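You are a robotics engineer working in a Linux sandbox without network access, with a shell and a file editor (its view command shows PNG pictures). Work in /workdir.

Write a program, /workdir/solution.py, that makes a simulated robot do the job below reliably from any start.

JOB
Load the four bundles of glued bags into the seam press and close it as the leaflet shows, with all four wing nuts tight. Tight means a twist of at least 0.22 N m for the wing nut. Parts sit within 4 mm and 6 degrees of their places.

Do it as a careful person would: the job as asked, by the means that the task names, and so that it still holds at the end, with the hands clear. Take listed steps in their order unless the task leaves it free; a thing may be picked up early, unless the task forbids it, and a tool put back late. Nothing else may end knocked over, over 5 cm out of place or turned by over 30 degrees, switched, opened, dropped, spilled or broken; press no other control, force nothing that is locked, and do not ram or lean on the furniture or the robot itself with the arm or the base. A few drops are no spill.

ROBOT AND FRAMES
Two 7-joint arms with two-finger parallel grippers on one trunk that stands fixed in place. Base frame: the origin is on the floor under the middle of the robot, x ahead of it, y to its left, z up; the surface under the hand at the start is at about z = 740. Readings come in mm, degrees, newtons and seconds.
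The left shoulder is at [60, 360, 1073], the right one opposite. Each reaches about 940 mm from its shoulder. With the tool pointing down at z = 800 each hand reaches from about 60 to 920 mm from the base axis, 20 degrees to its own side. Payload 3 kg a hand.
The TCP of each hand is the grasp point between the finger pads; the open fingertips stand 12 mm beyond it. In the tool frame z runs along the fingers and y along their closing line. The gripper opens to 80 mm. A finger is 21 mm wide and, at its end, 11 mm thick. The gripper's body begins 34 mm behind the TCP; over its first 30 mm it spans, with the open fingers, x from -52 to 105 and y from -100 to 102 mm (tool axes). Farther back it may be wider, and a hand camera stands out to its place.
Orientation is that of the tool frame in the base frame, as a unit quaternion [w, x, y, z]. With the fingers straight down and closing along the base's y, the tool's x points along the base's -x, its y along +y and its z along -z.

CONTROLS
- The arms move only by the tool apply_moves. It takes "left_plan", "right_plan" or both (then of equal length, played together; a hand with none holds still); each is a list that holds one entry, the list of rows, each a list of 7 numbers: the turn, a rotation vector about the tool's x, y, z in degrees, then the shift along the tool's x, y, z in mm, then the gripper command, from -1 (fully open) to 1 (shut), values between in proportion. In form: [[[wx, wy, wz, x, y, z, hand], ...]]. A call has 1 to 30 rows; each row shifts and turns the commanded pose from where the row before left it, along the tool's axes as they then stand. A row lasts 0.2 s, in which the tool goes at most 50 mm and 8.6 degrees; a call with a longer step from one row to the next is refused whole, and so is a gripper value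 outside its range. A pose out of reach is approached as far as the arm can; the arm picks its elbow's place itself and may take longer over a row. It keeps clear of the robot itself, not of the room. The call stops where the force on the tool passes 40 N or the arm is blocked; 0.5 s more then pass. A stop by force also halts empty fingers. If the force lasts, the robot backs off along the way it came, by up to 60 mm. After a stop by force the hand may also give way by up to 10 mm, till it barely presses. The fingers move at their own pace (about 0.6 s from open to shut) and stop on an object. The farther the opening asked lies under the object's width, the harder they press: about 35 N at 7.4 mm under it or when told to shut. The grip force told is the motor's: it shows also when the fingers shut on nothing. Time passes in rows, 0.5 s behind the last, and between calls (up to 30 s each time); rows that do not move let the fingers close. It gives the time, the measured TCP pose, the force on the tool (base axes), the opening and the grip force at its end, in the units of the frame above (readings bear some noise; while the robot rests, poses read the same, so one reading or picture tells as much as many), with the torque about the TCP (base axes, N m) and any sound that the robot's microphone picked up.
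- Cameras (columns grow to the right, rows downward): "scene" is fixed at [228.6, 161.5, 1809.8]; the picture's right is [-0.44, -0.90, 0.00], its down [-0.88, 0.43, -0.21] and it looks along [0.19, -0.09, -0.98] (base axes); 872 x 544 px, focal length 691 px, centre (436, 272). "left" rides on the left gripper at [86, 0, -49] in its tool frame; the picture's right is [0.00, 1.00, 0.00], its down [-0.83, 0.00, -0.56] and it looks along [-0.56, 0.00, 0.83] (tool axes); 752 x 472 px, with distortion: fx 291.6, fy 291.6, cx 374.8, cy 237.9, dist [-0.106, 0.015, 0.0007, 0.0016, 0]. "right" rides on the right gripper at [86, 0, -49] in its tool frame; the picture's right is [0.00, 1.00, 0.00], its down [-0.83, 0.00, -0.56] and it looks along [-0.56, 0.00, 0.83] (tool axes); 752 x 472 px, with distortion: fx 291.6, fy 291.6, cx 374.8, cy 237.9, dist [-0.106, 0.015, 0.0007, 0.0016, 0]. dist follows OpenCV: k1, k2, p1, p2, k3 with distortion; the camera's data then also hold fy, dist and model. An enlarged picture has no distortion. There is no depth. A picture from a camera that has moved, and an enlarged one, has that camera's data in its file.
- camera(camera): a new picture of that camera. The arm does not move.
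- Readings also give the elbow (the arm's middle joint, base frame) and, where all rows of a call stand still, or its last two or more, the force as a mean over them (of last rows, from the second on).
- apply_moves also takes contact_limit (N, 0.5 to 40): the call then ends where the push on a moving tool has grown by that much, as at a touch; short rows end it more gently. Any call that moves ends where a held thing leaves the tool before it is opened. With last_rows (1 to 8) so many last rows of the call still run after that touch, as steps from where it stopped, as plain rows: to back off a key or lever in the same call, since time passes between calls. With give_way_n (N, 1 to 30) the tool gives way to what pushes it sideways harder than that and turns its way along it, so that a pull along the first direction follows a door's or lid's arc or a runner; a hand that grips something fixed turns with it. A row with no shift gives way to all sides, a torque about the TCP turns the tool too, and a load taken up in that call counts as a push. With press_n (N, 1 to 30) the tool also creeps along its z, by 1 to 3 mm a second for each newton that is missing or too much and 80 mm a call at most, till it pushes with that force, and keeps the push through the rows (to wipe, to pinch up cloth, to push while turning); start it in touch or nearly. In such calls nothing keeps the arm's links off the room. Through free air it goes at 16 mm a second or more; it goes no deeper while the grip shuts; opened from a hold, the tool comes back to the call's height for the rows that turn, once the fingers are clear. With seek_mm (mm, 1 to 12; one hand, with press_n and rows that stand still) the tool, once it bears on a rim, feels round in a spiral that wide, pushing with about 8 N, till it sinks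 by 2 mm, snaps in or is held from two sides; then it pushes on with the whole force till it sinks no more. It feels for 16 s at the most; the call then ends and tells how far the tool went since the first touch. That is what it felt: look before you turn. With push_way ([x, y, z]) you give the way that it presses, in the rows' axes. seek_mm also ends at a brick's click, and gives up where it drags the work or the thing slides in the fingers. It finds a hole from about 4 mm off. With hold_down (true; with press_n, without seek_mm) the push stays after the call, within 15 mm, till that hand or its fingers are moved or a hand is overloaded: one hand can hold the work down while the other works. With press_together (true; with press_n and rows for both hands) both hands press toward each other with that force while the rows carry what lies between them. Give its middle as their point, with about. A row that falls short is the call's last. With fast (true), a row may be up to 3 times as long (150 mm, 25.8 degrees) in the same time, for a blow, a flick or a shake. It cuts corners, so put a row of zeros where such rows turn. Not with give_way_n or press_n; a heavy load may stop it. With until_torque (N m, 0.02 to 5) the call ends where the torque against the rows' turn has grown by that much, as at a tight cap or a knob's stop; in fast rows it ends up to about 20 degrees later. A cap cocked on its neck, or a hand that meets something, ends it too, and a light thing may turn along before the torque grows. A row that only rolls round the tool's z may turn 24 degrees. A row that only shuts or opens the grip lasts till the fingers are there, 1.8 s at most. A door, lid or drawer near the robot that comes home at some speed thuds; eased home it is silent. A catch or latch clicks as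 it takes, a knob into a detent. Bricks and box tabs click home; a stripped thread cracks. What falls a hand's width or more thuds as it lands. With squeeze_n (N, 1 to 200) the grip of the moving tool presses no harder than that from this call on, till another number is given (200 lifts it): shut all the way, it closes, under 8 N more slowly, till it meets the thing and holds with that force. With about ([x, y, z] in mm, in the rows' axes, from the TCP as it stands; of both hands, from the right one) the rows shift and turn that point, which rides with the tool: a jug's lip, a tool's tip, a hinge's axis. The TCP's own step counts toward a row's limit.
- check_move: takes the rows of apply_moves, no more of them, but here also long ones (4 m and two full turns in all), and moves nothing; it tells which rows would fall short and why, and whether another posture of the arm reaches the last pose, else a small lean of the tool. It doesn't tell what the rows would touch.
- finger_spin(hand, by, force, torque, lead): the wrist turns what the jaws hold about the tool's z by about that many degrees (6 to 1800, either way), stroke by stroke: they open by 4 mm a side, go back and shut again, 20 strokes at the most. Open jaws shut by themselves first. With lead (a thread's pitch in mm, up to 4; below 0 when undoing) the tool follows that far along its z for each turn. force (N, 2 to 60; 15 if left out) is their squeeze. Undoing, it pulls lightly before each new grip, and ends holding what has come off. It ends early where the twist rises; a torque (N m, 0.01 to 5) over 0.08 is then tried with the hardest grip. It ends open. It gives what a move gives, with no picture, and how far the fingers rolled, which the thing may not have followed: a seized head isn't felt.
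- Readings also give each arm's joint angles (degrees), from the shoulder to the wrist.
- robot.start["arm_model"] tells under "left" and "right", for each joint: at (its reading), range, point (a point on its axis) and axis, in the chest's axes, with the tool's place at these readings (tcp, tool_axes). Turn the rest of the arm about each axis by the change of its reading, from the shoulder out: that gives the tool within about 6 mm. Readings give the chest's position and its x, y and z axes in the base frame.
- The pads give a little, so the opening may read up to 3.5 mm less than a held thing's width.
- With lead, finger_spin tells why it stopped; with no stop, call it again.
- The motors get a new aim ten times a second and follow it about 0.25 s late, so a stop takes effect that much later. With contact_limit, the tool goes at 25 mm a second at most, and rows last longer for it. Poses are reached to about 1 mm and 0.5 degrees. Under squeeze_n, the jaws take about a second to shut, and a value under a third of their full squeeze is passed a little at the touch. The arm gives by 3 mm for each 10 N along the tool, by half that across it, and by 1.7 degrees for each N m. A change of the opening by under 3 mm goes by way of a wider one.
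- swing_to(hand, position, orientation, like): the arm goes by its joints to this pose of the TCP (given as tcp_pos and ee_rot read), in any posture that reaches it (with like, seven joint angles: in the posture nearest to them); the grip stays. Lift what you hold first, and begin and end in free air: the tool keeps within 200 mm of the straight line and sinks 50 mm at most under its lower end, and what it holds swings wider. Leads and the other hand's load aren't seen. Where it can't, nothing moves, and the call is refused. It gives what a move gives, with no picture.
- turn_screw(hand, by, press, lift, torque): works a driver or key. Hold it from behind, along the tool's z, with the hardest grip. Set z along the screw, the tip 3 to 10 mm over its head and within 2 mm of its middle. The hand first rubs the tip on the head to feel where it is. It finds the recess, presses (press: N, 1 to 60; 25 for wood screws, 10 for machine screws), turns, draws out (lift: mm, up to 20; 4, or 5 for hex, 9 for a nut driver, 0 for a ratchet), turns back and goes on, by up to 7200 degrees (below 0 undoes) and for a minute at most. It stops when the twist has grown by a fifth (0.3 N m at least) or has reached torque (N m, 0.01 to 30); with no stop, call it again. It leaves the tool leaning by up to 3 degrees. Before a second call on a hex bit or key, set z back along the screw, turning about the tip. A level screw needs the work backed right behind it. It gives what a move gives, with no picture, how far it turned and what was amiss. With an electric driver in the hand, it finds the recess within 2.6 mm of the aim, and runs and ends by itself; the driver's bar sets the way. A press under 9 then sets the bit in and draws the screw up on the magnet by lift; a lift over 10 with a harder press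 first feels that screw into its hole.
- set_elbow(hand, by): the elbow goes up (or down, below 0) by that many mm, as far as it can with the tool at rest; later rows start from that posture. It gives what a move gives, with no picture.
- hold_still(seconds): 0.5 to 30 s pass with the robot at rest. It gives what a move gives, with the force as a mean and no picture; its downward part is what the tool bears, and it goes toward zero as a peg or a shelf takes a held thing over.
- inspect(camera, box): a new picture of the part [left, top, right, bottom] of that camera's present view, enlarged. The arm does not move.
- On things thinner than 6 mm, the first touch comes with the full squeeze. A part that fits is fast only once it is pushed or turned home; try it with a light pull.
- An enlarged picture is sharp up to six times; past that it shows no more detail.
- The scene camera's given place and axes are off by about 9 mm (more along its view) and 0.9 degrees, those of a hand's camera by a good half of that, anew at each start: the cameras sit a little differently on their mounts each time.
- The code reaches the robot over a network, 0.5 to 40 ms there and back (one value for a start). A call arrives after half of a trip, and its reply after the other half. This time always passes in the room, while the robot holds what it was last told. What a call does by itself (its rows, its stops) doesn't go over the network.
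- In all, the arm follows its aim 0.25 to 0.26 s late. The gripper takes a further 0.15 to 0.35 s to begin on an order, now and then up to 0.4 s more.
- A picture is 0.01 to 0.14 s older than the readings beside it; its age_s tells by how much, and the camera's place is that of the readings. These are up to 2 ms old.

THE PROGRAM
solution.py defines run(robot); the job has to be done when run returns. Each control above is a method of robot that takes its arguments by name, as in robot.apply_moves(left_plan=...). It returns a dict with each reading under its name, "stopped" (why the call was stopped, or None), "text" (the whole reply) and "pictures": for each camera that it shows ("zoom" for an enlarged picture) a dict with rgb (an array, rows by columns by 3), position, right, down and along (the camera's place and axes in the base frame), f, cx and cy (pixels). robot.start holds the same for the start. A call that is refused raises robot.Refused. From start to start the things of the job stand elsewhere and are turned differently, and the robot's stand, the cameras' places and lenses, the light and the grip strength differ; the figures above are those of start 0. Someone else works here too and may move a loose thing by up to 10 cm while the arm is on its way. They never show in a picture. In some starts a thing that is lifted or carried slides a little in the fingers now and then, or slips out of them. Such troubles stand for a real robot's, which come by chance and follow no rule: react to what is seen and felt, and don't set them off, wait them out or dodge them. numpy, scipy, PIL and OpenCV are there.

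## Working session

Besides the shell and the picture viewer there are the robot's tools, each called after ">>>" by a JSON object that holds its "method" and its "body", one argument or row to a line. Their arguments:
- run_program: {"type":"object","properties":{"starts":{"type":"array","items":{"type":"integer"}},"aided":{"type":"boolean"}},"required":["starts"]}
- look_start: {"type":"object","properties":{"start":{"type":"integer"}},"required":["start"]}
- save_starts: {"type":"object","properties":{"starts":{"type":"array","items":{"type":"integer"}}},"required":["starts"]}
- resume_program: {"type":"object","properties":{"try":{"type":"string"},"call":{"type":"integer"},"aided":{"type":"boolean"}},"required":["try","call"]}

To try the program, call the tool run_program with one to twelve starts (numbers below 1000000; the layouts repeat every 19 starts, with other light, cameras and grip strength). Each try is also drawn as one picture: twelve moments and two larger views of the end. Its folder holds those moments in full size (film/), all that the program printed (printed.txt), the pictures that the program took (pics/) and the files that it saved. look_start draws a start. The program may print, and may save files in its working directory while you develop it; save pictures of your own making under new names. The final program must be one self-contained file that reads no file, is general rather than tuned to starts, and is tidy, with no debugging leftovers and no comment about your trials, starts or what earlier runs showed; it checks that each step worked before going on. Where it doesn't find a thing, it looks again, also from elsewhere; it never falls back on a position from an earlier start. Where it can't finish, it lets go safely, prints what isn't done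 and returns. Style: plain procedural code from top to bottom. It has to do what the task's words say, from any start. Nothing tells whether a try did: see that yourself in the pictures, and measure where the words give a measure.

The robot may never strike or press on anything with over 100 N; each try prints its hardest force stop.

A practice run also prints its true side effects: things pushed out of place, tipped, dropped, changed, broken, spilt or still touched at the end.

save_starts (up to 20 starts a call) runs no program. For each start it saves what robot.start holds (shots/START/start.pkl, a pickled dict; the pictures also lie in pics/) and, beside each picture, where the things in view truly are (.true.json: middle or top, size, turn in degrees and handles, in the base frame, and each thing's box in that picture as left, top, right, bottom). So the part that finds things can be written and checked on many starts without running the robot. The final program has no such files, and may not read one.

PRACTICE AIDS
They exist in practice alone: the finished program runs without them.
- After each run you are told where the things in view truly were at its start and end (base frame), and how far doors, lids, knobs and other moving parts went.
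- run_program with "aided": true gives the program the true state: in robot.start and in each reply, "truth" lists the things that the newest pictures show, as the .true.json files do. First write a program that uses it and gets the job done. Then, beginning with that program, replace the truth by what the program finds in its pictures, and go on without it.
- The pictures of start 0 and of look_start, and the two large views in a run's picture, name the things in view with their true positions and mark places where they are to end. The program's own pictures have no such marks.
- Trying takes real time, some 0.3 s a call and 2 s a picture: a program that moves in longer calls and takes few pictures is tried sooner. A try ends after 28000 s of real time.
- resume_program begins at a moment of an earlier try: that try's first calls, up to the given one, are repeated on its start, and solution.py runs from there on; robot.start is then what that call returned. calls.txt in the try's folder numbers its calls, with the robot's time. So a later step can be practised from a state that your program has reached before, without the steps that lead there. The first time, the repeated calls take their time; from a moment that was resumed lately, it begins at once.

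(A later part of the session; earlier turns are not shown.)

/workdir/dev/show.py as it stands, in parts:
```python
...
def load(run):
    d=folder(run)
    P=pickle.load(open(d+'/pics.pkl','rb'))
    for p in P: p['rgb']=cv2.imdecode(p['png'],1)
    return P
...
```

```bash
cd /workdir/dev; cat p2_arm.py; cat dbg.py
```

```text
# ---------------------------------------------------------------- arms and hand cameras

DOWN = np.diag([-1., 1, -1])
SIDE = {'left': 1, 'right': -1}
OTHER = {'left': 'right', 'right': 'left'}
MOUNT = frame((86, 0, -49), np.array([[0, -.8269, -.5624], [1, 0, 0], [0, -.5624, .8269]]))
TIP = 12
state = {}


def order(control, **arguments):
    """Call one of the robot's controls and keep its readings."""
    reply = getattr(state['robot'], control)(**arguments)
    state['readings'].update(reply)
    state['calls'] = state.get('calls', 0) + 1  # DEV
    note_call(control, reply)  # DEV
    return reply


def reading(hand, name):
    return np.array(state['readings'][hand + '_' + name], float)


def tool(hand):
    return frame(reading(hand, 'tcp_pos'), Rotation.from_quat(np.roll(reading(hand, 'ee_rot'), -1)).as_matrix())


def tool_at(p, yaw, tilt=0.):
    return frame(p, turn('z', yaw) @ turn('y', tilt) @ DOWN)


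def bearing(hand, p):
    return np.degrees(np.arctan2(p[1] - 360 * SIDE[hand], p[0] - 60))


def radius(hand, p):
    return np.hypot(p[1] - 360 * SIDE[hand], p[0] - 60)


def easy_yaw(hand, p):
    """The tool's yaw at which the wrist is in the middle of its range."""
    return bearing(hand, p) - 45 * SIDE[hand]


def tool_yaw(hand, T):
    return nearest(np.degrees(np.arctan2(-T[0, 1], T[1, 1])), easy_yaw(hand, T[:3, 3]))


def play(hand, rows, **options):
    """Run rows of (turn, shift) with the hand's present grip, till they end or the call is stopped."""
    rows = [[float(v) for v in row] + [state['grip'][hand]] for row in rows]
    for first in range(0, len(rows), 30):
        reply = order('apply_moves', **{hand + '_plan': [rows[first:first + 30]]}, **options)
        if reply['stopped']:
            break
    return reply


def rows_to(hand, start, goal, pace):
    """Rows along a straight line, eased in and out, that turn the wrist the way that it can go."""
    yaws = [tool_yaw(hand, T) for T in (start, goal)]
    leans = [turn('z', -yaw) @ T[:3, :3] for yaw, T in zip(yaws, (start, goal))]
    lean = Rotation.from_matrix(leans[0].T @ leans[1]).as_rotvec(degrees=True)
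    shift = goal[:3, 3] - start[:3, 3]
    size = max(np.linalg.norm(shift) / 45, (abs(yaws[1] - yaws[0]) + np.linalg.norm(lean)) / 8) / pace
    n = int(np.ceil(size)) + (2 if size > 1 else 0)
    weights = np.ones(max(n, 1))
    if n > 2:
        weights[[0, -1]] = .4
    rows, last = [], start
    for t in np.cumsum(weights) / weights.sum():
        here = frame(start[:3, 3] + t * shift,
                     turn('z', yaws[0] + t * (yaws[1] - yaws[0])) @ leans[0] @ twist(np.r_[0, 0, 0, t * lean])[:3, :3])
        rows.append(np.roll(untwist(inv(last) @ here), 3))
        last = here
    return rows


def go(hand, *goals, pace=1., **options):
    """Move the tool through these poses and let it settle."""
    rows, start = [], tool(hand)
    for goal in goals:
        rows += rows_to(hand, start, goal, pace)
        start = goal
    return play(hand, rows + [np.zeros(6)] * 2, **options)


def glide(hand, *goals, pace=.3, limit=None, give_way=30):
    """A short move in the yielding mode, which is the exact one; tells whether the tool touched something."""
    options = {'contact_limit': limit} if limit else {}
    return bool(go(hand, *goals, pace=pace, give_way_n=give_way, **options)['stopped'])


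def swing(hand, goal):
    """Move by the joints to a pose in free air, ending with the elbow straight up."""
    p = goal[:3, 3] - 207 * goal[:3, 2]
    out, up = radius(hand, p) - 88, p[2] - 1073
    d = np.clip(np.hypot(out, up), 210, 715)
    shoulder = 75.4 - np.degrees(np.arctan2(up, out) + np.arccos((327 ** 2 + d * d - 393 ** 2) / (654 * d)))
    elbow = 206.7 - np.degrees(np.arccos((327 ** 2 + 393 ** 2 - d * d) / (654 * 393)))
    like = [-SIDE[hand] * bearing(hand, p), shoulder, 0, elbow, 0, 180 - shoulder - elbow,
            SIDE[hand] * (tool_yaw(hand, goal) - bearing(hand, p))]
    order('swing_to', hand=hand, position=goal[:3, 3].tolist(), like=[float(q) for q in like],
          orientation=np.roll(Rotation.from_matrix(goal[:3, :3]).as_quat(), 1).tolist())
    order('hold_still', seconds=.5)


def open_to(hand, opening, **options):
    state['grip'][hand] = float(np.clip(1 - opening / 40, -1, 1))
    play(hand, [np.zeros(6)] * 2, **options)
    return float(reading(hand, 'opening'))


def look(hand, at=None, width=None):
    """A picture of the hand's camera, enlarged to about that width round a point if one is given."""
    T = tool(hand)
    if at is None:
        pic = order('camera', camera=hand)['pictures'][hand]
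    else:
        lens = state['lens'][hand]
        point = put(inv(T @ state['mount'][hand]), [at])
        size = np.array(lens['rgb'].shape[1::-1])
        half = np.minimum(max(lens['f'] * width / max(point[0, 2], 1) / 2, size[0] / 12) * size / size[0], size / 2)
        middle = np.clip(pixels(lens, point)[0], half, size - half)
        pic = order('inspect', camera=hand, box=[int(v) for v in np.r_[middle - half, middle + half]])['pictures']['zoom']
    pic = dict(pic, hand=hand, tool=T, camera=T @ state['mount'][hand], opening=float(reading(hand, 'opening')))
    keep(pic)  # DEV
    return pic


def aimed_at(point, distance, yaw, tilt=0., below=0.):
    """The tool's pose from which its camera sees a point, that many degrees under the picture's middle."""
    R = tool_at((0, 0, 0), yaw, tilt)[:3, :3]
    ray = R @ MOUNT[:3, :3] @ turn('x', -below)[:, 2]
    return frame(np.asarray(point) - distance * ray - R @ MOUNT[:3, 3], R)


def begin(robot):
    state.update(robot=robot, readings=dict(robot.start), mount={hand: MOUNT for hand in SIDE},
                 lens={hand: robot.start['pictures'].get(hand) for hand in SIDE},
                 grip={hand: -1. for hand in SIDE})


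import pickle, time
PICS = []
T_START = time.time()
def log(*a):
    with np.printoptions(precision=2, suppress=True, linewidth=200):
        print(f"[{state.get('calls', 0)} {state['readings']['time']:.0f}s]", *[round(float(v), 2) if isinstance(v, (float, np.floating)) else v for v in a], flush=True)
def extra(reply):
    return [l for l in reply['text'].split('\n') if not l.startswith(('time', 'left_', 'right_', 'chest')) and 'joints allow' not in l]
def note_call(control, reply):
    e = [l.replace("; the commanded pose now lies on the row's line, as far along as the tool got", '').replace('the force on the tool changed by as much as was asked', 'touch') for l in extra(reply) if not l.startswith(('stops so far', 'hardest press', 'taken')) and 'times; it has' not in l]
    if e: log('    *', control, e)
    if 'left_elbow' in reply:
        y = reply['left_elbow'][1]
        if y > max(410, state.get('elbow_y', 0)) + 3:
            state['elbow_y'] = y; log('    ! left elbow', reading('left', 'elbow'), reading('left', 'joint angles'))
def keep(pic):
    pic['call'] = state['calls']
    pic['truth'] = state['readings'].get('truth')
    PICS.append(pic)
def dump():
    out = []
    for p in PICS:
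        q = {k: v for k, v in p.items() if k not in ('soft', 'rgb', 'maps')}
        q['png'] = cv2.imencode('.jpg', p['rgb'], [cv2.IMWRITE_JPEG_QUALITY, 97, cv2.IMWRITE_JPEG_SAMPLING_FACTOR, cv2.IMWRITE_JPEG_SAMPLING_FACTOR_444])[1]
        out.append(q)
    pickle.dump(out, open('pics.pkl', 'wb'))
    pickle.dump({k: v for k, v in state.items() if k not in ('robot', 'readings')}, open('state.pkl', 'wb'))
    print('real', time.time() - T_START)
def truth(name):
    return [flat([*t['centre'][:2], t['foot_top_z'][0]], t['yaw']) for t in state['robot'].start['truth'] if name in t['name']]
def ft(hand):
    return np.r_[reading(hand, 'force'), reading(hand, 'torque')]
```

```bash
cd /workdir/dev; cat p4_plan.py; cat tplan.py; cat lay.py; cat show.py
```

```text
# ---------------------------------------------------------------- choosing grips

# For each part: (width between the fingers, heights of the fingertips, shifts along the part, turns of the hand).
GRIPS = {
    'bundle': [(55, (11.5,), (8, 0, 20, 32, 50), (0, 180))],
    'middle board': [(16, (7.5,), (0, -15, 15, -30, 30, -45, 45), (0, 180))],
    'top board': [(16, (13,), (0, -15, 15, -30, 30, -45, 45), (0, 180))],
    'clamp bar': [(24, (2.5, 5, 7.5), (-24, 24, -33, 33, -12, 12, 0, -45, 45, -60, 60), (0, 180))],
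    'washer': [(22, (2, 4.5), (0,), range(0, 360, 15))],
    'wing nut': [(42, (9,), (0,), (90, 270)), (16.6, (2, 5), (0,), (0, 180, 20, 200, -20, 160))],
}
ROOM = 3


def grips(name, tilts=(0,)):
    """All ways to hold a part: the tool's pose in the part's frame, the width, and how awkward it is."""
    for kind, (width, tips, shifts, turns) in enumerate(GRIPS[name]):
        for tip, shift, spin, tilt in product(tips, shifts, turns, tilts):
            height = tip + 10.5 * np.sin(np.radians(abs(tilt))) + TIP * np.cos(np.radians(tilt))
            yield (flat((0, 0, 0), spin) @ tool_at((-shift, 0, height), 0, tilt), width,
                   1.5 * kind + .7 * (tip - tips[0]) + .3 * shifts.index(shift) + .12 * abs(tilt))


def surface(name):
    """Points that cover a shape's upper side."""
    points = []
    for kind, *s in SHAPE[name]:
        if kind == 'box':
            x, y = np.meshgrid(*[np.linspace(s[0][i], s[1][i], int((s[1][i] - s[0][i]) / 5) + 2) for i in (0, 1)])
            points.append(np.c_[x.ravel(), y.ravel(), np.full(x.size, s[1][2])])
        elif kind == 'rod':
            points.append(ring_points(s[0] + [0, 0, s[2]], s[1], 3)[0])
        elif kind == 'path':
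            points.append(s[0])
    return np.vstack(points)


def obstacles(things, near, but=None, within=230):
    points = np.vstack([put(thing['pose'], surface(thing['name'])) for thing in things if thing is not but])
    return points[np.linalg.norm(points[:, :2] - near[:2, 3], axis=1) < within]


def room(G, width, points):
    """The least gap between the hand, on its way down to the pose G, and the table or these points."""
    x, y, z = put(inv(G), points).T
    fingers = width / 2 + 11.5 + .75 * np.clip(1 - z, 0, 19)
    gaps = [np.maximum.reduce([np.abs(x) - 10.5, np.abs(y) - fingers, z - TIP + 8 * (z > TIP)])]
    for _, lo, hi in HAND:
        gaps.append(np.maximum.reduce([lo[0] - x, x - hi[0], np.abs(y) - hi[1], z - hi[2]]) + 1)
        gaps.append(put(G, list(product((lo[0], hi[0]), (lo[1], hi[1]), (hi[2],))))[:, 2] - TABLE)
    return np.concatenate(gaps).min()


def strain(hand, G):
    """How near the arm comes to its limits on the way down to G; infinite where it can't go."""
    r = radius(hand, G[:3, 3] - 207 * G[:3, 2])
    wrist = abs(tool_yaw(hand, G) - easy_yaw(hand, G[:3, 3]))
    if not 308 < r < 778 or wrist > 150 or lean_of(G) > 55 or G[2, 2] > 0:
        return np.inf
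    return (max(0, 350 - r) + max(0, r - 720)) / 25 + (wrist / 110) ** 4


def ways_to_pick(part, things, tilts=(0,)):
    """The grips with which a hand can get at a part, the best first."""
    points, ways = obstacles(things, part['pose'], part), []
    for rel, width, awkward in grips(part['name'], tilts):
        G = part['pose'] @ rel
        hands = [hand for hand in SIDE if strain(hand, G) < np.inf]
        gap = room(G, width, points) if hands else 0
        if gap >= ROOM:
            ways += [dict(part=part, hand=hand, rel=rel, width=width, opening=width + min(gap, 10),
                          cost=awkward + strain(hand, G) + .8 * max(0, 10 - gap)) for hand in hands]
    return sorted(ways, key=lambda way: way['cost'])


def way_to_put(way, place, points, least):
    """The way of picking, completed by the best turn of the part at a place; None if there is none."""
    spins = range(0, 360, 15) if way['part']['name'] in ('washer', 'wing nut') else (0, 180)
    start, options = way['part']['pose'] @ way['rel'], []
    for spin in spins:
        G = place @ flat((0, 0, 0), spin) @ way['rel']
        swivel = abs(tool_yaw(way['hand'], G) - tool_yaw(way['hand'], start))
        options.append((strain(way['hand'], G) + swivel / 120, spin, G))
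    for cost, spin, G in sorted(options, key=lambda option: option[0]):
        if cost < np.inf and room(G, way['width'] + 4, points) >= least:
            return dict(way, spin=flat((0, 0, 0), spin), cost=way['cost'] + cost)


def way_to_load(part, place, things):
    """The best way to take a part straight to its place in the press; None if there is none."""
    points = obstacles([thing for thing in things if thing['loaded']], place, within=170)
    ways = [way_to_put(way, place, points, 1) for way in ways_to_pick(part, things)[:24]]
    return min(filter(None, ways), key=lambda way: way['cost'], default=None)


def way_to_shift(part, things, works):
    """A way to set a part down on a free spot of the table where works(part) holds, and that spot."""
    ways = ways_to_pick(part, things, (0, -12, 12, -24, 24, 36))[:40]
    others = cKDTree(obstacles(things, part['pose'], part, np.inf)[:, :2])
    body = surface(part['name'])[::3]
    spots = [flat((x, y, TABLE), yaw) for x in range(240, 800, 20) for y in range(-500, 500, 20)
             for yaw in yaw_of(part['pose']) + np.array([0, -45, 45, 90])
             if cv2.pointPolygonTest(state['table'], (x, y), True) > 45]
    for spot in sorted(spots, key=lambda spot: apart(spot, part['pose']) + .4 * abs(nearest(yaw_of(spot) - yaw_of(part['pose']), 0))):
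        if ways and others.query(put(spot, body)[:, :2], distance_upper_bound=28)[0].min() == np.inf:
            points = obstacles(things, spot, part)
            if works(dict(part, pose=spot)):
                for way in ways:
                    G = spot @ way['rel']
                    if strain(way['hand'], G) < 3 and room(G, way['width'] + 6, points) >= 6:
                        return way, spot
    return None, None
import pickle,time
for f in ('p1_geom.py','p2_arm.py','p4_plan.py'): exec(open(f).read())
L=pickle.load(open('layouts.pkl','rb'))
STEPS=[('bundle',[flat((0,s*POCKET_Y,23),0) for s in (1,-1)]),('middle board',[flat((0,0,41),0)]),('bundle',[flat((0,s*POCKET_Y,47),0) for s in (1,-1)]),('top board',[flat((0,0,65),0)]),
 ('clamp bar',[flat((s*STUD_X,0,75),90) for s in (1,-1)]),('washer',[flat((a*STUD_X,b*STUD_Y,87),0) for a,b in CORNERS]),('wing nut',[flat((a*STUD_X,b*STUD_Y,96),0) for a,b in CORNERS])]
for i in range(19):
    t0=time.time()
    things=[]
    for n,T in L[i]:
        if not any(t['name']==n and apart(t['pose'],T)<5 for t in things): things.append(dict(name=n,pose=T,loaded=n=='bed'))
    bed=[t for t in things if t['name']=='bed'][0]['pose']
    state['table']=cv2.convexHull(obstacles(things,bed,None,np.inf)[:,:2].astype(np.float32))
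    full=[dict(name=n,pose=bed@p,loaded=True) for n,ps in STEPS[:4] for p in ps]
    out=[]
    def clear():
      for t in things:
        if t['name'] in ('clamp bar','washer','wing nut'):
            def works(p):
                later=[o for o in things if o is not t and o['name'] not in ('bundle','middle board','top board')]+full
                return any(w['cost']<7 for w in ways_to_pick(p,later))
            if not works(t):
                way,spot=way_to_shift(t,things,works)
                out.append(f"[clear {t['name']} {t['pose'][:2,3]} -> {None if way is None else (spot[:2,3],way['hand'][0],round(way['cost'],1),round(way['opening']-way['width'],1),round(lean_of(way['rel'])))}]")
                if way: t['pose']=spot
    for k,(name,places) in enumerate(STEPS):
        if k==1: clear()
        for p in places:
            ways=[way_to_load(t,bed@p,things) for t in things if t['name']==name and not t['loaded']]
            if not ways: continue
            way=min(filter(None,ways),key=lambda w:w['cost'],default=None)
            if way is None: out.append(f'NONE {name}'); continue
            if way['cost']>5: out.append(f"{name[:6]}:{way['hand'][0]}{way['cost']:.0f}")
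            way['part'].update(pose=bed@p@way['spin'],loaded=True)
    print(i,round(time.time()-t0,1),' '.join(out).replace('array','').replace('np.float64',''))
import pickle,json,glob,numpy as np
from show import load,folder,sheet
from p1_geom import *
NAMES={'press bed':'bed','glued sleeve bundle':'bundle','thin middle board':'middle board','green top board':'top board','clamp bar':'clamp bar','thick washer':'washer','wing nut':'wing nut'}
def survey_run(i): return f'{15 if i<10 else 16}.{19+i}'
def all_things(i):
    T={}
    for c in ['scene','left','right']:
        for t in json.load(open(f'/workdir/shots/{i}/pics/000_{c}.true.json'))['things']: T[(t['name'],tuple(t['centre']))]=t
    for p in load(survey_run(i)):
        for t in p['truth']: T[(t['name'],tuple(t['centre']))]=t
    return list(T.values())
def layout(i):
    out=[]
    for t in all_things(i):
        if t['name'] in NAMES:
            n=NAMES[t['name']]
            out.append((n,flat([*t['centre'][:2],740],t['yaw']+90*(n=='clamp bar'))))
    return out
if __name__=='__main__':
    import cv2,collections
    L={};ims=[]
    X,Y=np.meshgrid(np.arange(1050,120,-3.),np.arange(750,-650,-3.),indexing='ij')
    P=np.c_[X.ravel(),Y.ravel(),740+0*X.ravel()]
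    for i in range(19):
        L[i]=layout(i)
        print(i,len(L[i]),[(t['name'],t['centre'],t['size'],t['yaw'],t['tilt']) for t in all_things(i) if 'leaf' in t['name']][:1], min([round(-t['centre'][1]) for t in all_things(i) if t['name'] not in NAMES and 'leaf' not in t['name']] or [0]))
        out=np.zeros(X.shape+(3,),np.uint8)
        for p in load(survey_run(i))[::3]:
            uv=pixels(p,put(inv(p['camera']),P)).reshape(X.shape+(2,))
            ok=(uv>0).all(2)&(uv<[752,472]).all(2)&((Y>-100) if p['hand']=='left' else (Y<=-100))
            out[ok]=sample(p['rgb'],uv)[ok]
        cv2.putText(out,str(i),(5,20),0,.7,(255,0,255),2)
        for y in (600,500,-500): cv2.line(out,((750-y)//3,0),((750-y)//3,30),(255,0,0),1)
        ims.append(out[:,:,::-1].copy())
    pickle.dump(L,open('layouts.pkl','wb'))
    sheet(ims,4,scale=.95)
import sys,pickle,glob,cv2,numpy as np
def folder(run):
    r,_,st=str(run).partition('.')
    return glob.glob(f'/workdir/runs/{int(r):03d}_'+(f'start{st}' if st else '*'))[0]
def load(run):
    d=folder(run)
    P=pickle.load(open(d+'/pics.pkl','rb'))
    for p in P: p['rgb']=cv2.imdecode(p['png'],1)
    return P
def draw(p,marks=True,k=1):
    im=cv2.resize(p['rgb'],None,fx=k,fy=k,interpolation=cv2.INTER_CUBIC)[:,:,::-1].copy()
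    for uv,good in (p.get('marks',[]) if marks else []):
        for u,g in zip(uv,good):
            u=np.rint((u+.5)*k-.5).astype(int)
            cv2.circle(im,(int(u[0]),int(u[1])),1 if k>1 else 0,(255,255,0) if g else (0,0,255),-1)
            if k==1 and 0<=u[1]<im.shape[0] and 0<=u[0]<im.shape[1]-1: im[u[1],u[0]+1]=(255,255,0) if g else (0,0,255)
    cv2.putText(im,str(p.get('call','')),(5,20),0,.7,(255,0,255),2)
    return im
def sheet(ims,n=2,name='/workdir/pics/a.png',scale=1):
    h,w=ims[0].shape[:2]
    ims=[cv2.resize(i,(int(w*scale),int(h*scale)),interpolation=cv2.INTER_AREA) for i in ims]
    n=min(n,len(ims))
    while len(ims)%n: ims.append(ims[0]*0)
    cv2.imwrite(name,np.vstack([np.hstack(ims[i:i+n]) for i in range(0,len(ims),n)]))
if __name__=='__main__':
    P=load(sys.argv[1]); print([p['call'] for p in P])
    a=[x for x in sys.argv[2:] if x!='n']
    sel=[p for p in P if not a or any((int(x.split('-')[0])<=p['call']<=int(x.split('-')[-1])) for x in a)]
    n=len(sel)
    sheet([draw(p,'n' not in sys.argv) for p in sel],2 if n<=6 else 3 if n<=12 else 4,scale=1 if n<=4 else .85 if n<=6 else .66 if n<=12 else .5)
```

```bash
cd /workdir/dev; cat e7.py
```

```text
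def up(T, dz):
    return shifted(T, [0, 0, dz])
def level(T):
    return flat(T[:3, 3], yaw_of(T))
def calibrate(hand, bed):
    views = []
    centre = put(bed, [0, 0, 45])
    for yaw, tilt in ((0, 30), (-20, 0), (-85, 0), (-150, 0), (-75, 25)):
        swing(hand, aimed_at(centre, 330, yaw * SIDE[hand], tilt, -6))
        pic = look(hand, centre, 400)
        T, q = fit(pic, SHAPE['bed'], bed, [7, 7, 5, .7, .7, 1.5])
        told = frame(pic['position'], np.array([pic['right'], pic['down'], pic['along']]).T)
        G = pic['tool'] @ twist(untwist(inv(pic['tool']) @ told @ inv(MOUNT)) / 2)
        views.append((G, inv(pic['camera']) @ T))
    def miss(x):
        B = flat(x[6:9], x[9])
        out = [untwist(inv(G) @ B @ inv(C) @ inv(MOUNT @ twist(x[:6]))) / [.5, .5, .5, .1, .1, .1] for G, C in views]
        return np.r_[np.ravel(out), x[:3] / 4, x[3:6] / .5, (x[8] - 740) / 1.]
    s = least_squares(miss, np.r_[np.zeros(6), bed[:3, 3], yaw_of(bed)], loss='soft_l1', f_scale=2)
    log('mount', s.x, 'rms', np.sqrt((s.fun ** 2).mean()))
    state['mount'][hand] = MOUNT @ twist(s.x[:6])
    return flat(s.x[6:9], s.x[9])

def rise(hand, z=950):
    if tool(hand)[2, 3] < z - 5:
        go(hand, up(tool(hand), z - tool(hand)[2, 3]))
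def park(hand):
    G = tool_at([560, 340 * SIDE[hand], 1230], -45 * SIDE[hand])
    if np.linalg.norm(tool(hand)[:3, 3] - G[:3, 3]) > 20:
        rise(hand)
        swing(hand, G)
def fresh(name, W):
    key = {'top board': 'green', 'middle board': 'middle'}.get(name, name)
    c = [flat([*t['centre'][:2], t['foot_top_z'][0]], t['yaw'] + 90 * (name == 'clamp bar')) for t in state['readings']['truth'] if key in t['name']]
    c = min(c, key=lambda T: apart(T, W)) if c else W
    return flat(c[:3, 3], nearest(yaw_of(c), yaw_of(W), 180)) if 4 < apart(c, W) < 110 else W

def pick(hand, name, W, yaw, turn_, tipz, opening, width):
    park(OTHER[hand])
    W = flat(W[:3, 3], yaw if name == 'washer' else nearest(yaw_of(W), yaw - turn_, 180))
    rel = tool_at([0, 0, tipz + TIP], turn_)
    rise(hand)
    swing(hand, up(W @ rel, 190 - tipz))
    for k in range(2):
        go(hand, up(W @ rel, 115))
        pic = look(hand, None if width > 200 else put(W, [0, 0, 10]), width * 2)
        W1 = fresh(name, W)
        if W1 is W: break
        log('moved', apart(W, W1)); W = W1
    W2, q = fit(pic, SHAPE[name], W, [2, 2, .7, .1, .1, 2 if name != 'washer' else .01])
    log('pick', name, untwist(inv(W) @ W2), q)
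    W2 = level(W2)
    G = W2 @ rel
    state['grip'][hand] = 1 - opening / 40
    glide(hand, up(G, 26), pace=.5, limit=None)
    pic = look(hand, None if width > 100 else put(W, [0, 0, 10]), width * 1.5)
    W3, q = fit(pic, SHAPE[name], W2, [1, 1, .7, .1, .1, 1 if name != 'washer' else .01])
    log('  close', untwist(inv(W2) @ W3), q)
    G = level(W3) @ rel
    log('  touch', glide(hand, up(G, 21), G, pace=.08, limit=4), tool(hand)[:3, 3] - G[:3, 3])
    o = open_to(hand, 0)
    log('  opening', o, ft(hand), reading(hand, 'gripper_force'))
    assert o > 5
    go(hand, up(tool(hand), 900 - 752), pace=.6)
    return inv(rel)

def in_hand(hand, name, held, width=None, pic=None):
    pic = pic or look(hand, None if width is None else put(tool(hand) @ held, [0, 0, 5]), width)
    W, q = fit(pic, SHAPE[name], pic['tool'] @ held, [1.5, 1, 1, 1, 1, 1 if name != 'washer' else .01])
    new = inv(pic['tool']) @ W
    log('  in hand', name, untwist(inv(held) @ new), q, new[:3, 3])
    return new

def bundle(h, W, base, name, side, z, covers):
    held = pick(h, 'bundle', W, -90 * SIDE[h], 0, 11.5, 61, 160)
    place = flat([0, POCKET_Y * side, z], nearest(0, -90 * SIDE[h] - yaw_of(base), 180))
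    goal = base @ place @ inv(held)
    go(h, up(goal, 130))
    go(h, up(goal, 28), pace=.6)
    pic = look(h)
    held = in_hand(h, 'bundle', held, pic=pic)
    B, q = fit(pic, SHAPE[name], base, [2, 2, 1, .1, .1, .4], [(SHAPE['bundle'], tool(h) @ held)] + covers)
    log('  base', untwist(inv(base) @ B), q)
    goal = B @ place @ inv(held)
    goal = tool_at(goal[:3, 3], tool_yaw(h, goal))
    log('  touch', glide(h, up(goal, 22), up(goal, -3), pace=.04, limit=4), tool(h)[:3, 3] - goal[:3, 3], ft(h))
    pic = look(h)
    held = in_hand(h, 'bundle', held, pic=pic)
    B, q = fit(pic, SHAPE[name], B, [1, 1, 1, .1, .1, .4], [(SHAPE['bundle'], tool(h) @ held)] + covers)
    log('  result', untwist(inv(B @ place) @ tool(h) @ held), q)
    open_to(h, 61)
    glide(h, up(tool(h), 40))
    go(h, up(goal, 130))
    return SHAPE['bundle'], base @ place

def board(h, name, W, bed, z, tipz):
    held = pick(h, name, W, -90 * SIDE[h], 0, tipz, 40, 300)
    in_hand(h, name, held)
    place = flat([0, 0, STUD_TOP], nearest(0, -90 * SIDE[h] - yaw_of(bed), 180))
    goal = bed @ place @ inv(held)
    go(h, up(goal, 40), pace=.6)
    go(h, up(goal, 12))
    o = OTHER[h]
    swing(o, aimed_at(put(bed, [0, 0, 80]), 400, 90 * SIDE[h], -15, -8))
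    pic = look(o, put(bed, [0, 0, 80]), 380)
    B, q = fit(pic, SHAPE['bed'], bed, [2, 2, 2, .1, .1, .5], [(SHAPE[name], tool(h) @ held)])
    P, q2 = fit(pic, SHAPE[name], tool(h) @ held, [2, 2, 2, .7, .7, .7], [(finger_shape(16), tool(h))])
    log('  observer', untwist(inv(bed) @ B), q, untwist(inv(B @ place) @ P), q2)
    held = inv(tool(h)) @ P
    goal = B @ place @ inv(held)
    log('  touch', glide(h, up(goal, 5), up(goal, -10), pace=.04, limit=4), tool(h)[:3, 3] - goal[:3, 3], ft(h))
    look(o, put(bed, [0, 0, 80]), 380)
    log('  touch', glide(h, up(tool(h), z + 6 - STUD_TOP), pace=.07, limit=5, give_way=2), tool(h)[:3, 3] - goal[:3, 3], ft(h))
    open_to(h, 22)
    go(h, up(goal, 80))
    pic = look(o, put(bed, [0, 0, 80]), 380)
    P, q2 = fit(pic, SHAPE[name], B @ flat([0, 0, z], 0), [2, 2, 2, .7, .7, .7], [(finger_shape(16), tool(h))])
    log('  result', untwist(inv(B) @ P), q2)
    return bed @ inv(B) @ P

def relay(h, name, W, yaw, turn_, tipz, opening, width, to):
    held = pick(h, name, W, yaw, turn_, tipz, opening, width)
    goal = to @ inv(held)
    go(h, up(goal, 140)); go(h, up(goal, 10))
    glide(h, up(goal, -3), pace=.04, limit=3)
    open_to(h, opening)
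    go(h, up(goal, 140))
    return to

def studs(z, which=CORNERS):
    return [rod(STUD_X * a, STUD_Y * b, z, 3.85, STUD_TOP - z, .9) for a, b in which]

def bar(h, W, bed, end, yaw):
    held = pick(h, 'clamp bar', W, yaw, 0, 2.5, 31, 160)
    place = flat([STUD_X * end, 0, STUD_TOP], nearest(90, yaw - yaw_of(bed), 180))
    goal = bed @ place @ inv(held)
    go(h, up(goal, 40), pace=.6)
    go(h, shifted(goal, bed[:3, :3] @ [end * 35, 0, 15]))
    pic = look(h)
    held = in_hand(h, 'clamp bar', held, pic=pic)
    B, q = fit(pic, studs(74), bed, [2, 2, 1, .1, .1, .4], [(SHAPE['clamp bar'], tool(h) @ held)])
    log('  base', untwist(inv(bed) @ B), q)
    goal = B @ place @ inv(held)
    glide(h, up(goal, 6), pace=.2)
    look(h)
    log('  touch', glide(h, up(tool(h), -16), pace=.03, limit=3), tool(h)[:3, 3] - goal[:3, 3], ft(h))
    look(h)
    log('  touch', glide(h, up(tool(h), -30), pace=.05, limit=4, give_way=2), tool(h)[:3, 3] - goal[:3, 3], ft(h))
    open_to(h, 32)
    go(h, up(goal, 80))

def aim(h, name, held, bed, c, yaw, z):
    S = flat(put(bed, [STUD_X * c[0], STUD_Y * c[1], STUD_TOP]), 0)
    one = [rod(0, 0, z - STUD_TOP, 3.85, STUD_TOP - z, .9)]
    def goal():
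        G = tool_at(S[:3, 3], yaw)
        return shifted(G, -G[:3, :3] @ held[:3, 3])
    go(h, up(goal(), 50), pace=.6)
    for k in range(2):
        if k: glide(h, up(goal(), 14))
        pic = look(h, put(S, [0, 0, 5]), 80) if k else look(h, put(S, [0, 0, -5]), 50)
        if k: held = in_hand(h, name, held, pic=pic)
        S2, q = fit(pic, one, S, [1.5, 1.5, .7, .05, .05, .01], [(SHAPE[name], tool(h) @ held)])
        S3, q3 = fit(pic, one, S2, [5, 5, 5, .05, .05, .01], [(SHAPE[name], tool(h) @ held)])
        log('  stud', tool(h)[:3, :3].T @ (S2 - S)[:3, 3], q, 'free', tool(h)[:3, :3].T @ (S3 - S)[:3, 3])
        S = S2
    return goal(), held

def washer(h, W, bed, c, yaw):
    held = pick(h, 'washer', W, yaw, 0, 2, 30, 40)
    goal, held = aim(h, 'washer', held, bed, c, yaw, 86)
    log('  touch', glide(h, up(goal, 5), up(goal, -10), pace=.03, limit=3), tool(h)[:3, 3] - goal[:3, 3], ft(h))
    in_hand(h, 'washer', held, 70)
    log('  touch', glide(h, up(tool(h), -16), pace=.05, limit=4, give_way=2), tool(h)[:3, 3] - goal[:3, 3], ft(h))
    open_to(h, 32)
    go(h, up(goal, 80))

def main(robot):
    bed0 = truth('bed')[0]
    park('right')
    bedL = calibrate('left', bed0)
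    park('left')
    bedR = calibrate('right', bed0)
    state['beds'] = bedL, bedR
    B = truth('bundle')
    bars = [T @ flat([0, 0, 0], 90) for T in truth('clamp')]
    c = bundle('left', B[0], bedL, 'bed', 1, 22.5, [])
    bundle('right', B[1], bedR, 'bed', -1, 22.5, [c])
    bars[0] = relay('right', 'clamp bar', bars[0], 90, 0, 2.5, 31, 160, flat([390, -210, 740], 90))
    M = board('right', 'middle board', truth('middle')[0], bedR, 40, 7.5)
    c = bundle('right', B[2], M, 'middle board', 1, 6, [])
    bundle('right', B[3], M, 'middle board', -1, 6, [c])
    board('left', 'top board', truth('green')[0], bedL, 64, 14)
    bar('right', bars[0], bedR, -1, 0)
    bar('right', bars[1], bedR, 1, 0)
    Ws = truth('washer')
    washer('left', Ws[1], bedL, (-1, -1), 0)
    washer('left', Ws[3], bedL, (-1, 1), 0)
    washer('right', Ws[0], bedR, (1, 1), 0)
    washer('right', Ws[2], bedR, (1, -1), 0)
    rise('right')

def run(robot):
    begin(robot)
    try:
        main(robot)
    finally:
        dump()
```

View /workdir/start0/pics/000_scene.png

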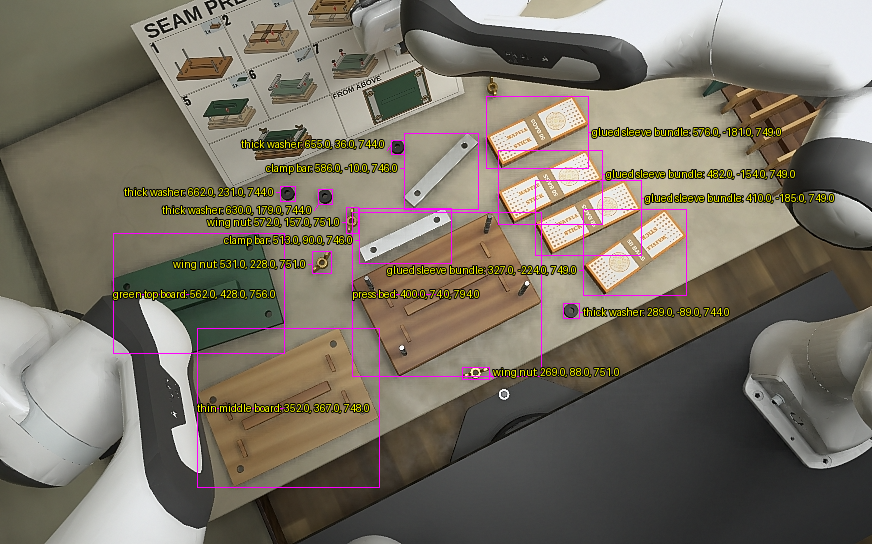

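```bash
cd /workdir; ls runs pics | head -80; cat runs/012*/printed.txt | head -150
```

```text
pics:
a.png
b.png
leaf.png
ov0.png
ov12.png
ov18.png
ov6.png

runs:
002_start3
003_start0
004_start0
005_start0
006_start0
007_start0
008_start0
009_start0
010_start0
011_start0
012_start0
013_start0
014_start19
014_start20
015_start19
015_start20
015_start21
015_start22
015_start23
015_start24
015_start25
015_start26
015_start27
015_start28
016_start29
016_start30
016_start31
016_start32
016_start33
016_start34
016_start35
016_start36
016_start37
[17 21s] mount [  5.75  -0.82   1.92  -0.07  -0.18   0.16 399.52  72.99 740.02 -89.01] rms 0.86
[34 41s] mount [ -3.84  -2.     7.23   0.07   0.31   0.57 400.21  74.75 740.37 -89.23] rms 0.76
[40 50s] pick bundle [ 1.31 -0.29 -0.2   0.   -0.01 -0.44] 0.99
[42 52s]   close [-0.47  0.42  0.12 -0.    0.01 -0.  ] 0.97
[43 56s]   touch False [ 1.03  1.01 -0.12]
[44 58s]   opening 53.8 [-0.3  -0.2   0.5  -0.02  0.01  0.02] 34.8
[48 65s]   in hand bundle [ 0.38 -0.19 -0.17  0.05  0.18  0.03] 0.97 [-0.38 -0.19 23.67]
[48 65s]   base [-1.23 -0.52  0.1  -0.    0.    0.26] 0.89
[49 70s]     * apply_moves ['stopped in row 22 (left hand): touch']
[49 70s]   touch True [ 1.72 -0.68  1.71] [ 1.   -0.4   0.3   0.08 -0.02 -0.04]
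[50 70s]   in hand bundle [ 0.04  0.03  0.48 -0.14 -0.16  0.02] 0.98 [-0.42 -0.16 23.2 ]
[50 70s]   result [-0.81  1.08  1.09 -0.19  0.08 -0.04] 0.88
[60 84s] pick bundle [ 0.78 -0.34 -0.24 -0.   -0.01 -0.12] 0.99
[62 86s]   close [-0.45  0.86 -1.17 -0.    0.02 -0.23] 0.92
[63 90s]   touch False [ 0.93 -0.93  1.01]
[64 92s]   opening 54.1 [-0.5  -0.8  -0.3   0.01  0.    0.01] 34.8
[68 99s]   in hand bundle [ 0.75  0.11  0.41 -0.01  0.08  0.05] 0.98 [-0.75  0.11 23.09]
[68 99s]   base [ 0.17  0.41 -0.16  0.    0.   -0.16] 1.0
[69 104s]     * apply_moves ['stopped in row 23 (right hand): touch']
[69 104s]   touch True [0.05 0.5  0.3 ] [-0.2   0.8   0.1  -0.08  0.01 -0.01]
[70 104s]   in hand bundle [ 0.    0.09  0.11 -0.01 -0.01  0.01] 0.99 [-0.75  0.2  22.98]
[70 104s]   result [ 0.25 -0.56  0.58 -0.02  0.09  0.02] 0.87
[78 114s] pick clamp bar [ 1.35  0.23 -0.04 -0.   -0.   -0.24] 0.97
[80 116s]   close [-0.83  0.21  0.76 -0.   -0.01 -0.  ] 0.85
[81 119s]     * apply_moves ['stopped in row 11 (right hand): touch']
[81 119s]   touch True [0.84 0.08 4.88]
[82 120s]   opening 23.5 [-0.2   0.   -0.8   0.1   0.   -0.05] 35.0
[84 125s]     * apply_moves ['heard: thud', 'stopped in row 10 (right hand): the held thing left the tool; the commanded pose is now the measured one']
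[86 128s]     * apply_moves ['stopped in row 4 (right hand): touch']
[93 140s] pick middle board [ 0.77 -0.27  0.12 -0.    0.   -0.19] 0.97
[95 142s]   close [-0.68  1.88 -0.46  0.05  0.02 -0.03] 0.95
[96 145s]   touch False [0.82 0.38 1.54]
[97 147s]   opening 15.7 [ 0.1   0.1   0.3   0.13 -0.05  0.02] 34.7
[99 149s]   in hand middle board [ 0.54  0.13 -0.07  0.38  0.3  -0.02] 0.87 [-0.54  0.13 19.57]
[104 157s]   observer [0.   0.24 0.97 0.01 0.   0.05] 0.72 [-0.25  0.45 11.61  0.03  0.07  0.14] 0.61
[105 161s]   touch False [ -0.44   0.16 -10.29] [ 0.1   0.1  -1.3   0.   -0.03  0.01]
[107 166s]     * apply_moves ['stopped in row 22 (right hand): touch']
[107 166s]   touch True [  1.66   1.16 -66.49] [-0.1  -0.2   0.7   0.07 -0.02 -0.01]
[110 170s]   result [-0.71  0.75 41.34  0.26  0.08  0.11] 0.92
[116 178s] pick bundle [-0.4   0.21 -0.16 -0.   -0.01 -0.07] 0.97
[118 180s]   close [ 1.31  0.64 -0.26 -0.    0.    0.23] 0.98
[119 184s]   touch False [ 0.65 -0.82  1.02]
[120 185s]   opening 54.1 [-0.4   0.9   0.1   0.01 -0.02  0.03] 34.4
[121 188s]     * apply_moves ['stopped in row 10 (right hand): the held thing left the tool; the commanded pose is now the measured one']
[124 192s]   in hand bundle [-2.34 -0.81 -0.41  0.02 -0.73  0.61] 0.16 [ 2.34 -0.81 23.91]
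[124 192s]   base [-0.41 -0.06  0.76 -0.   -0.01 -0.25] 0.88
[125 198s]   touch False [-1.02 -0.19 -3.32] [-0.2   0.2   0.3  -0.01  0.01 -0.03]
[126 198s]   in hand bundle [-2.04 -0.36 -0.44  0.   -0.22 -0.2 ] 0.41 [ 4.37 -1.19 24.38]
[126 198s]   result [-1.48  0.07 -4.29  0.28 -0.42 -0.03] 0.76
[134 210s] pick bundle [ 0.2   0.24 -0.19 -0.    0.    0.23] 0.87
[136 212s]   close [ 0.75 -0.95  0.2   0.    0.03 -0.01] 0.9
[137 215s]   touch False [-2.51 -0.25 -2.61]
[138 217s]   opening 53.9 [-0.3   0.1  -0.1   0.02 -0.01  0.04] 35.1
[142 225s]   in hand bundle [ 0.96  0.17  0.83  0.1   0.61 -0.15] 0.99 [-0.96  0.17 22.67]
[142 225s]   base [ 0.83 -0.41 -0.09 -0.    0.   -0.05] 0.29
[143 228s]     * apply_moves ['stopped in row 15 (right hand): touch']
[143 228s]   touch True [ 0.22 -1.14 11.2 ] [ 0.4  -0.6   1.    0.1   0.   -0.01]
[144 228s]   in hand bundle [ 0.03  0.03  0.06  0.02 -0.11 -0.01] 0.95 [-0.99  0.19 22.6 ]
[144 228s]   result [-0.09 -0.12 11.22  0.38  0.42  0.1 ] 0.25
[154 243s] pick top board [-0.27 -1.79  1.25  0.01 -0.04  0.01] 0.73
[156 245s]   close [ 0.96  2.2   0.67 -0.03  0.04 -0.08] 0.91
[157 248s]   touch False [-2.82 -0.16 -0.72]
[158 250s]   opening 16.1 [ 0.2   0.    1.   -0.28 -0.01  0.02] 34.9
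[160 252s]   in hand top board [-0.09 -0.04 -0.03 -0.29  0.02 -0.22] 0.89 [ 0.09 -0.04 26.03]
[165 261s]   observer [-0.43 -0.98 -0.37  0.   -0.   -0.09] 0.35 [-1.99  1.23  7.61  0.19 -0.25 -0.06] 0.58
[166 263s]     * apply_moves ['stopped in row 9 (left hand): touch']
[166 263s]   touch True [0.99 0.25 1.91] [-0.2  -0.3  -2.2   0.11  0.02  0.02]
[168 264s]     * apply_moves ['stopped in row 3 (left hand): touch']
[168 264s]   touch True [0.99 0.35 1.91] [-0.3   0.7  -3.   -0.04 -0.01  0.04]
[171 267s]   result [ 2.17  2.11 63.24 -0.25  0.16 -0.25] 0.14
[177 278s] moved 44.01
[179 280s] pick clamp bar [ 2.18  0.05  0.07 -0.   -0.01 -0.13] 1.0
[180 281s]     * apply_moves ['right hand out of reach, approached as far as the arm can: row 1 (row 1: joint 7 at its end (1 is at the shoulder); short by 7.0 mm and 0.0 degrees)']
[181 281s]   close [-0.06 -0.06 -0.2  -0.    0.    0.04] 1.0
[182 282s]     * apply_moves ['right hand out of reach, approached as far as the arm can: row 1 (row 1: joint 7 at its end (1 is at the shoulder); short by 1.0 mm and 0.0 degrees)']
[183 283s]     * apply_moves ['right hand out of reach, approached as far as the arm can: row 1 (row 1: joint 7 at its end (1 is at the shoulder); short by 3.0 mm and 0.0 degrees)']
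[183 283s]   touch False [  1.95   2.32 114.83]
[184 284s]   opening 0.2 [ 0.7  -1.    0.2   0.02  0.    0.02] 26.2
real 197.95640301704407
Traceback (most recent call last):
  File "solution.py", line 654, in run
    main(robot)
    ~~~~^^^^^^^
  File "solution.py", line 642, in main
    bar('right', bars[0], bedR, -1, 0)
    ~~~^^^^^^^^^^^^^^^^^^^^^^^^^^^^^^^
  File "solution.py", line 582, in bar
    held = pick(h, 'clamp bar', W, yaw, 0, 2.5, 31, 160)
  File "solution.py", line 511, in pick
    assert o > 5
           ^^^^^
AssertionError
```

View /workdir/pics/leaf.png

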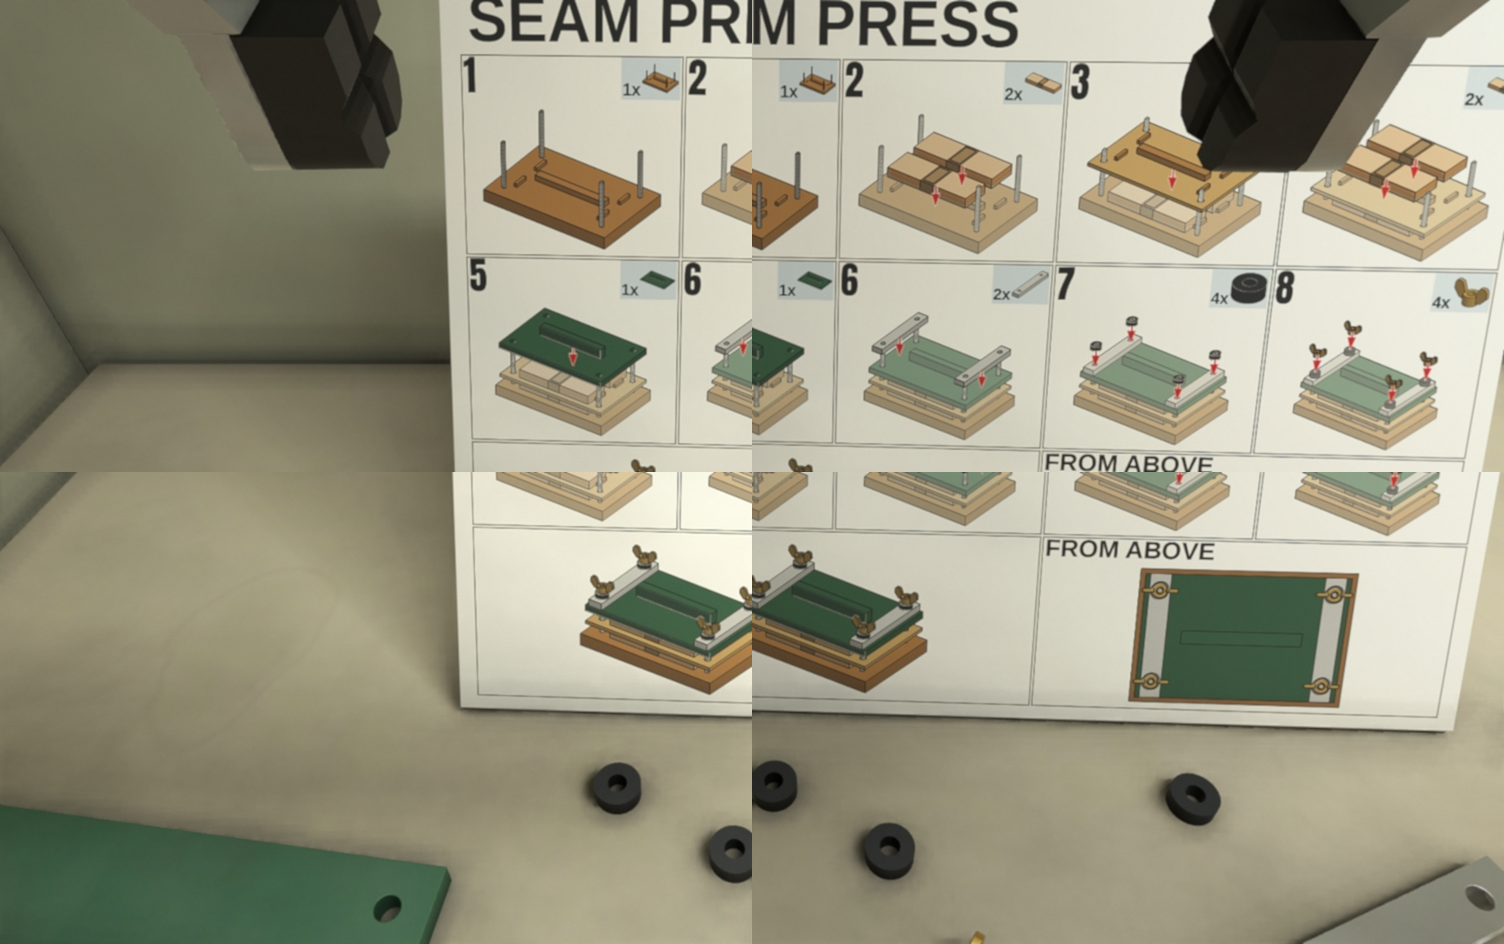

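```bash
cd /workdir; python -c "
import json
for t in json.load(open('shots/0/pics/000_scene.true.json'))['things']: print(t)
" | cut -c1-420; cat dev/e9.py; tail -30 runs/013*/printed.txt
```

```text
{'name': 'press bed', 'centre': [400.0, 74.0, 794.0], 'size': [248.0, 164.0, 109.0], 'yaw': -89.0, 'tilt': 0, 'foot_top_z': [740.0, 849.0], 'box': [352, 212, 541, 376]}
{'name': 'glued sleeve bundle', 'centre': [327.0, -224.0, 749.0], 'size': [160.0, 55.0, 18.0], 'yaw': 99.0, 'tilt': 0, 'foot_top_z': [740.0, 758.0], 'box': [583, 209, 686, 295]}
{'name': 'glued sleeve bundle', 'centre': [410.0, -185.0, 749.0], 'size': [160.0, 55.0, 18.0], 'yaw': -90.0, 'tilt': 0, 'foot_top_z': [740.0, 758.0], 'box': [535, 180, 641, 255]}
{'name': 'thin middle board', 'centre': [352.0, 367.0, 748.0], 'size': [236.0, 152.0, 17.0], 'yaw': -91.0, 'tilt': 0, 'foot_top_z': [740.0, 757.0], 'box': [197, 328, 379, 487]}
{'name': 'glued sleeve bundle', 'centre': [482.0, -154.0, 749.0], 'size': [160.0, 55.0, 18.0], 'yaw': -90.0, 'tilt': 0, 'foot_top_z': [740.0, 758.0], 'box': [498, 150, 602, 224]}
{'name': 'glued sleeve bundle', 'centre': [576.0, -181.0, 749.0], 'size': [160.0, 55.0, 18.0], 'yaw': -90.0, 'tilt': 0, 'foot_top_z': [740.0, 758.0], 'box': [486, 96, 588, 168]}
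{'name': 'green top board', 'centre': [562.0, 428.0, 756.0], 'size': [236.0, 152.0, 32.0], 'yaw': -98.0, 'tilt': 0, 'foot_top_z': [740.0, 772.0], 'box': [113, 233, 284, 353]}
{'name': 'clamp bar', 'centre': [513.0, 90.0, 746.0], 'size': [24.0, 152.0, 12.0], 'yaw': 0.0, 'tilt': 0, 'foot_top_z': [740.0, 752.0], 'box': [359, 208, 451, 263]}
{'name': 'clamp bar', 'centre': [586.0, -10.0, 746.0], 'size': [24.0, 152.0, 12.0], 'yaw': 21.0, 'tilt': 0, 'foot_top_z': [740.0, 752.0], 'box': [404, 133, 478, 209]}
{'name': 'thick washer', 'centre': [655.0, 36.0, 744.0], 'size': [22.0, 22.0, 9.0], 'yaw': -62.0, 'tilt': 0, 'foot_top_z': [740.0, 749.0], 'box': [391, 140, 404, 154]}
{'name': 'thick washer', 'centre': [630.0, 179.0, 744.0], 'size': [22.0, 22.0, 9.0], 'yaw': -171.0, 'tilt': 0, 'foot_top_z': [740.0, 749.0], 'box': [318, 189, 332, 204]}
{'name': 'thick washer', 'centre': [289.0, -89.0, 744.0], 'size': [22.0, 22.0, 9.0], 'yaw': -67.0, 'tilt': 0, 'foot_top_z': [740.0, 749.0], 'box': [563, 303, 579, 318]}
{'name': 'thick washer', 'centre': [662.0, 231.0, 744.0], 'size': [22.0, 22.0, 9.0], 'yaw': 87.0, 'tilt': 0, 'foot_top_z': [740.0, 749.0], 'box': [280, 186, 295, 201]}
{'name': 'wing nut', 'centre': [531.0, 228.0, 751.0], 'size': [42.0, 17.0, 23.0], 'yaw': 117.0, 'tilt': 0, 'foot_top_z': [740.0, 763.0], 'box': [312, 251, 331, 273]}
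{'name': 'wing nut', 'centre': [572.0, 157.0, 751.0], 'size': [42.0, 17.0, 23.0], 'yaw': 147.0, 'tilt': 0, 'foot_top_z': [740.0, 763.0], 'box': [346, 207, 358, 233]}
{'name': 'wing nut', 'centre': [269.0, 88.0, 751.0], 'size': [42.0, 17.0, 23.0], 'yaw': 80.0, 'tilt': 0, 'foot_top_z': [740.0, 763.0], 'box': [462, 367, 489, 379]}
def main(robot):
    for h, y in (('left', 260), ('right', -220)):
        swing(h, tool_at([560, y, 1230], 0, 20))
    for h, y in (('left', 290), ('right', -200)):
        look(h)
        for x in (380, 660):
            look(h, [x, y, 740], 740)
    state['truth0'] = robot.start['truth']
def run(robot):
    begin(robot)
    try:
        main(robot)
    finally:
        dump()
[113 167s]     23.2 [ 1.2   0.7  -0.8  -0.01  0.02  0.02]
[114 170s]     * apply_moves ['stopped in row 12 (right hand): touch']
[120 178s] clamp bar 6 0.89 opening 23.1
[121 178s]   in hand clamp bar [-0.33 -0.04  0.75  0.09 -0.09 -0.15] 0.76 [ 0.33 -0.04 17.25]
[123 180s]   in hand clamp bar [ 0.17  0.04  0.22 -0.03 -0.16 -0.05] 0.85 [ 0.16 -0.   17.03]
[123 180s]     23.1 [-1.1   0.3  -1.7   0.   -0.03  0.  ]
[126 186s]   in hand clamp bar [-0.01 -0.01  0.02 -0.07  0.01 -0.03] 0.84 [ 0.18 -0.02 17.01]
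[126 186s]     23.1 [-0.1   0.1  -1.2   0.   -0.02  0.  ]
[127 189s]     * apply_moves ['stopped in row 12 (right hand): touch']
[133 198s] clamp bar 7.5 0.99 opening 23.4
[134 198s]   in hand clamp bar [ 0.23 -0.07  0.69  0.01  0.08  0.09] 0.76 [-0.23 -0.07 18.81]
[136 200s]   in hand clamp bar [ 0.08  0.08  0.33  0.01 -0.1  -0.03] 0.88 [-0.31  0.01 18.48]
[136 200s]     23.4 [ 0.1  -0.6   0.2  -0.01  0.01 -0.02]
[139 206s]   in hand clamp bar [ 0.03 -0.03 -0.04 -0.07 -0.   -0.09] 0.84 [-0.35 -0.02 18.52]
[139 206s]     23.4 [-0.1   0.2  -1.7   0.01 -0.02  0.01]
[140 209s]     * apply_moves ['stopped in row 11 (right hand): touch']
[146 217s] clamp bar 8.5 0.88 opening 23.0
[147 217s]   in hand clamp bar [ 0.96 -0.03  1.02  0.09 -0.28 -0.03] 0.79 [-0.96 -0.03 19.48]
[149 219s]   in hand clamp bar [ 0.1   0.03  0.32 -0.03 -0.15 -0.05] 0.88 [-1.06 -0.01 19.16]
[149 219s]     23.0 [ 0.7  -0.5  -1.6   0.   -0.01  0.01]
[152 226s]   in hand clamp bar [ 0.   -0.    0.02 -0.    0.   -0.03] 0.87 [-1.06 -0.01 19.14]
[152 226s]     23.0 [-1.4  1.  -2.4  0.   0.   0. ]
[159 237s] clamp bar 9.5 0.92 opening 23.0
[160 237s]   in hand clamp bar [-0.68 -0.03 -0.54 -0.05 -0.01 -0.24] 0.83 [ 0.68 -0.03 22.04]
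[162 239s]   in hand clamp bar [ 0.04  0.01 -0.14  0.01  0.12 -0.05] 0.88 [ 0.64 -0.02 22.18]
[162 239s]     23.0 [ 0.1   0.4  -1.   -0.01  0.02  0.01]
[165 245s]   in hand clamp bar [-0.02  0.   -0.01  0.08 -0.01 -0.02] 0.87 [ 0.66 -0.02 22.2 ]
[165 245s]     23.0 [-0.1  -0.2  -0.7   0.01  0.01  0.02]
[166 248s]     * apply_moves ['stopped in row 11 (right hand): touch']
real 214.49855780601501
```

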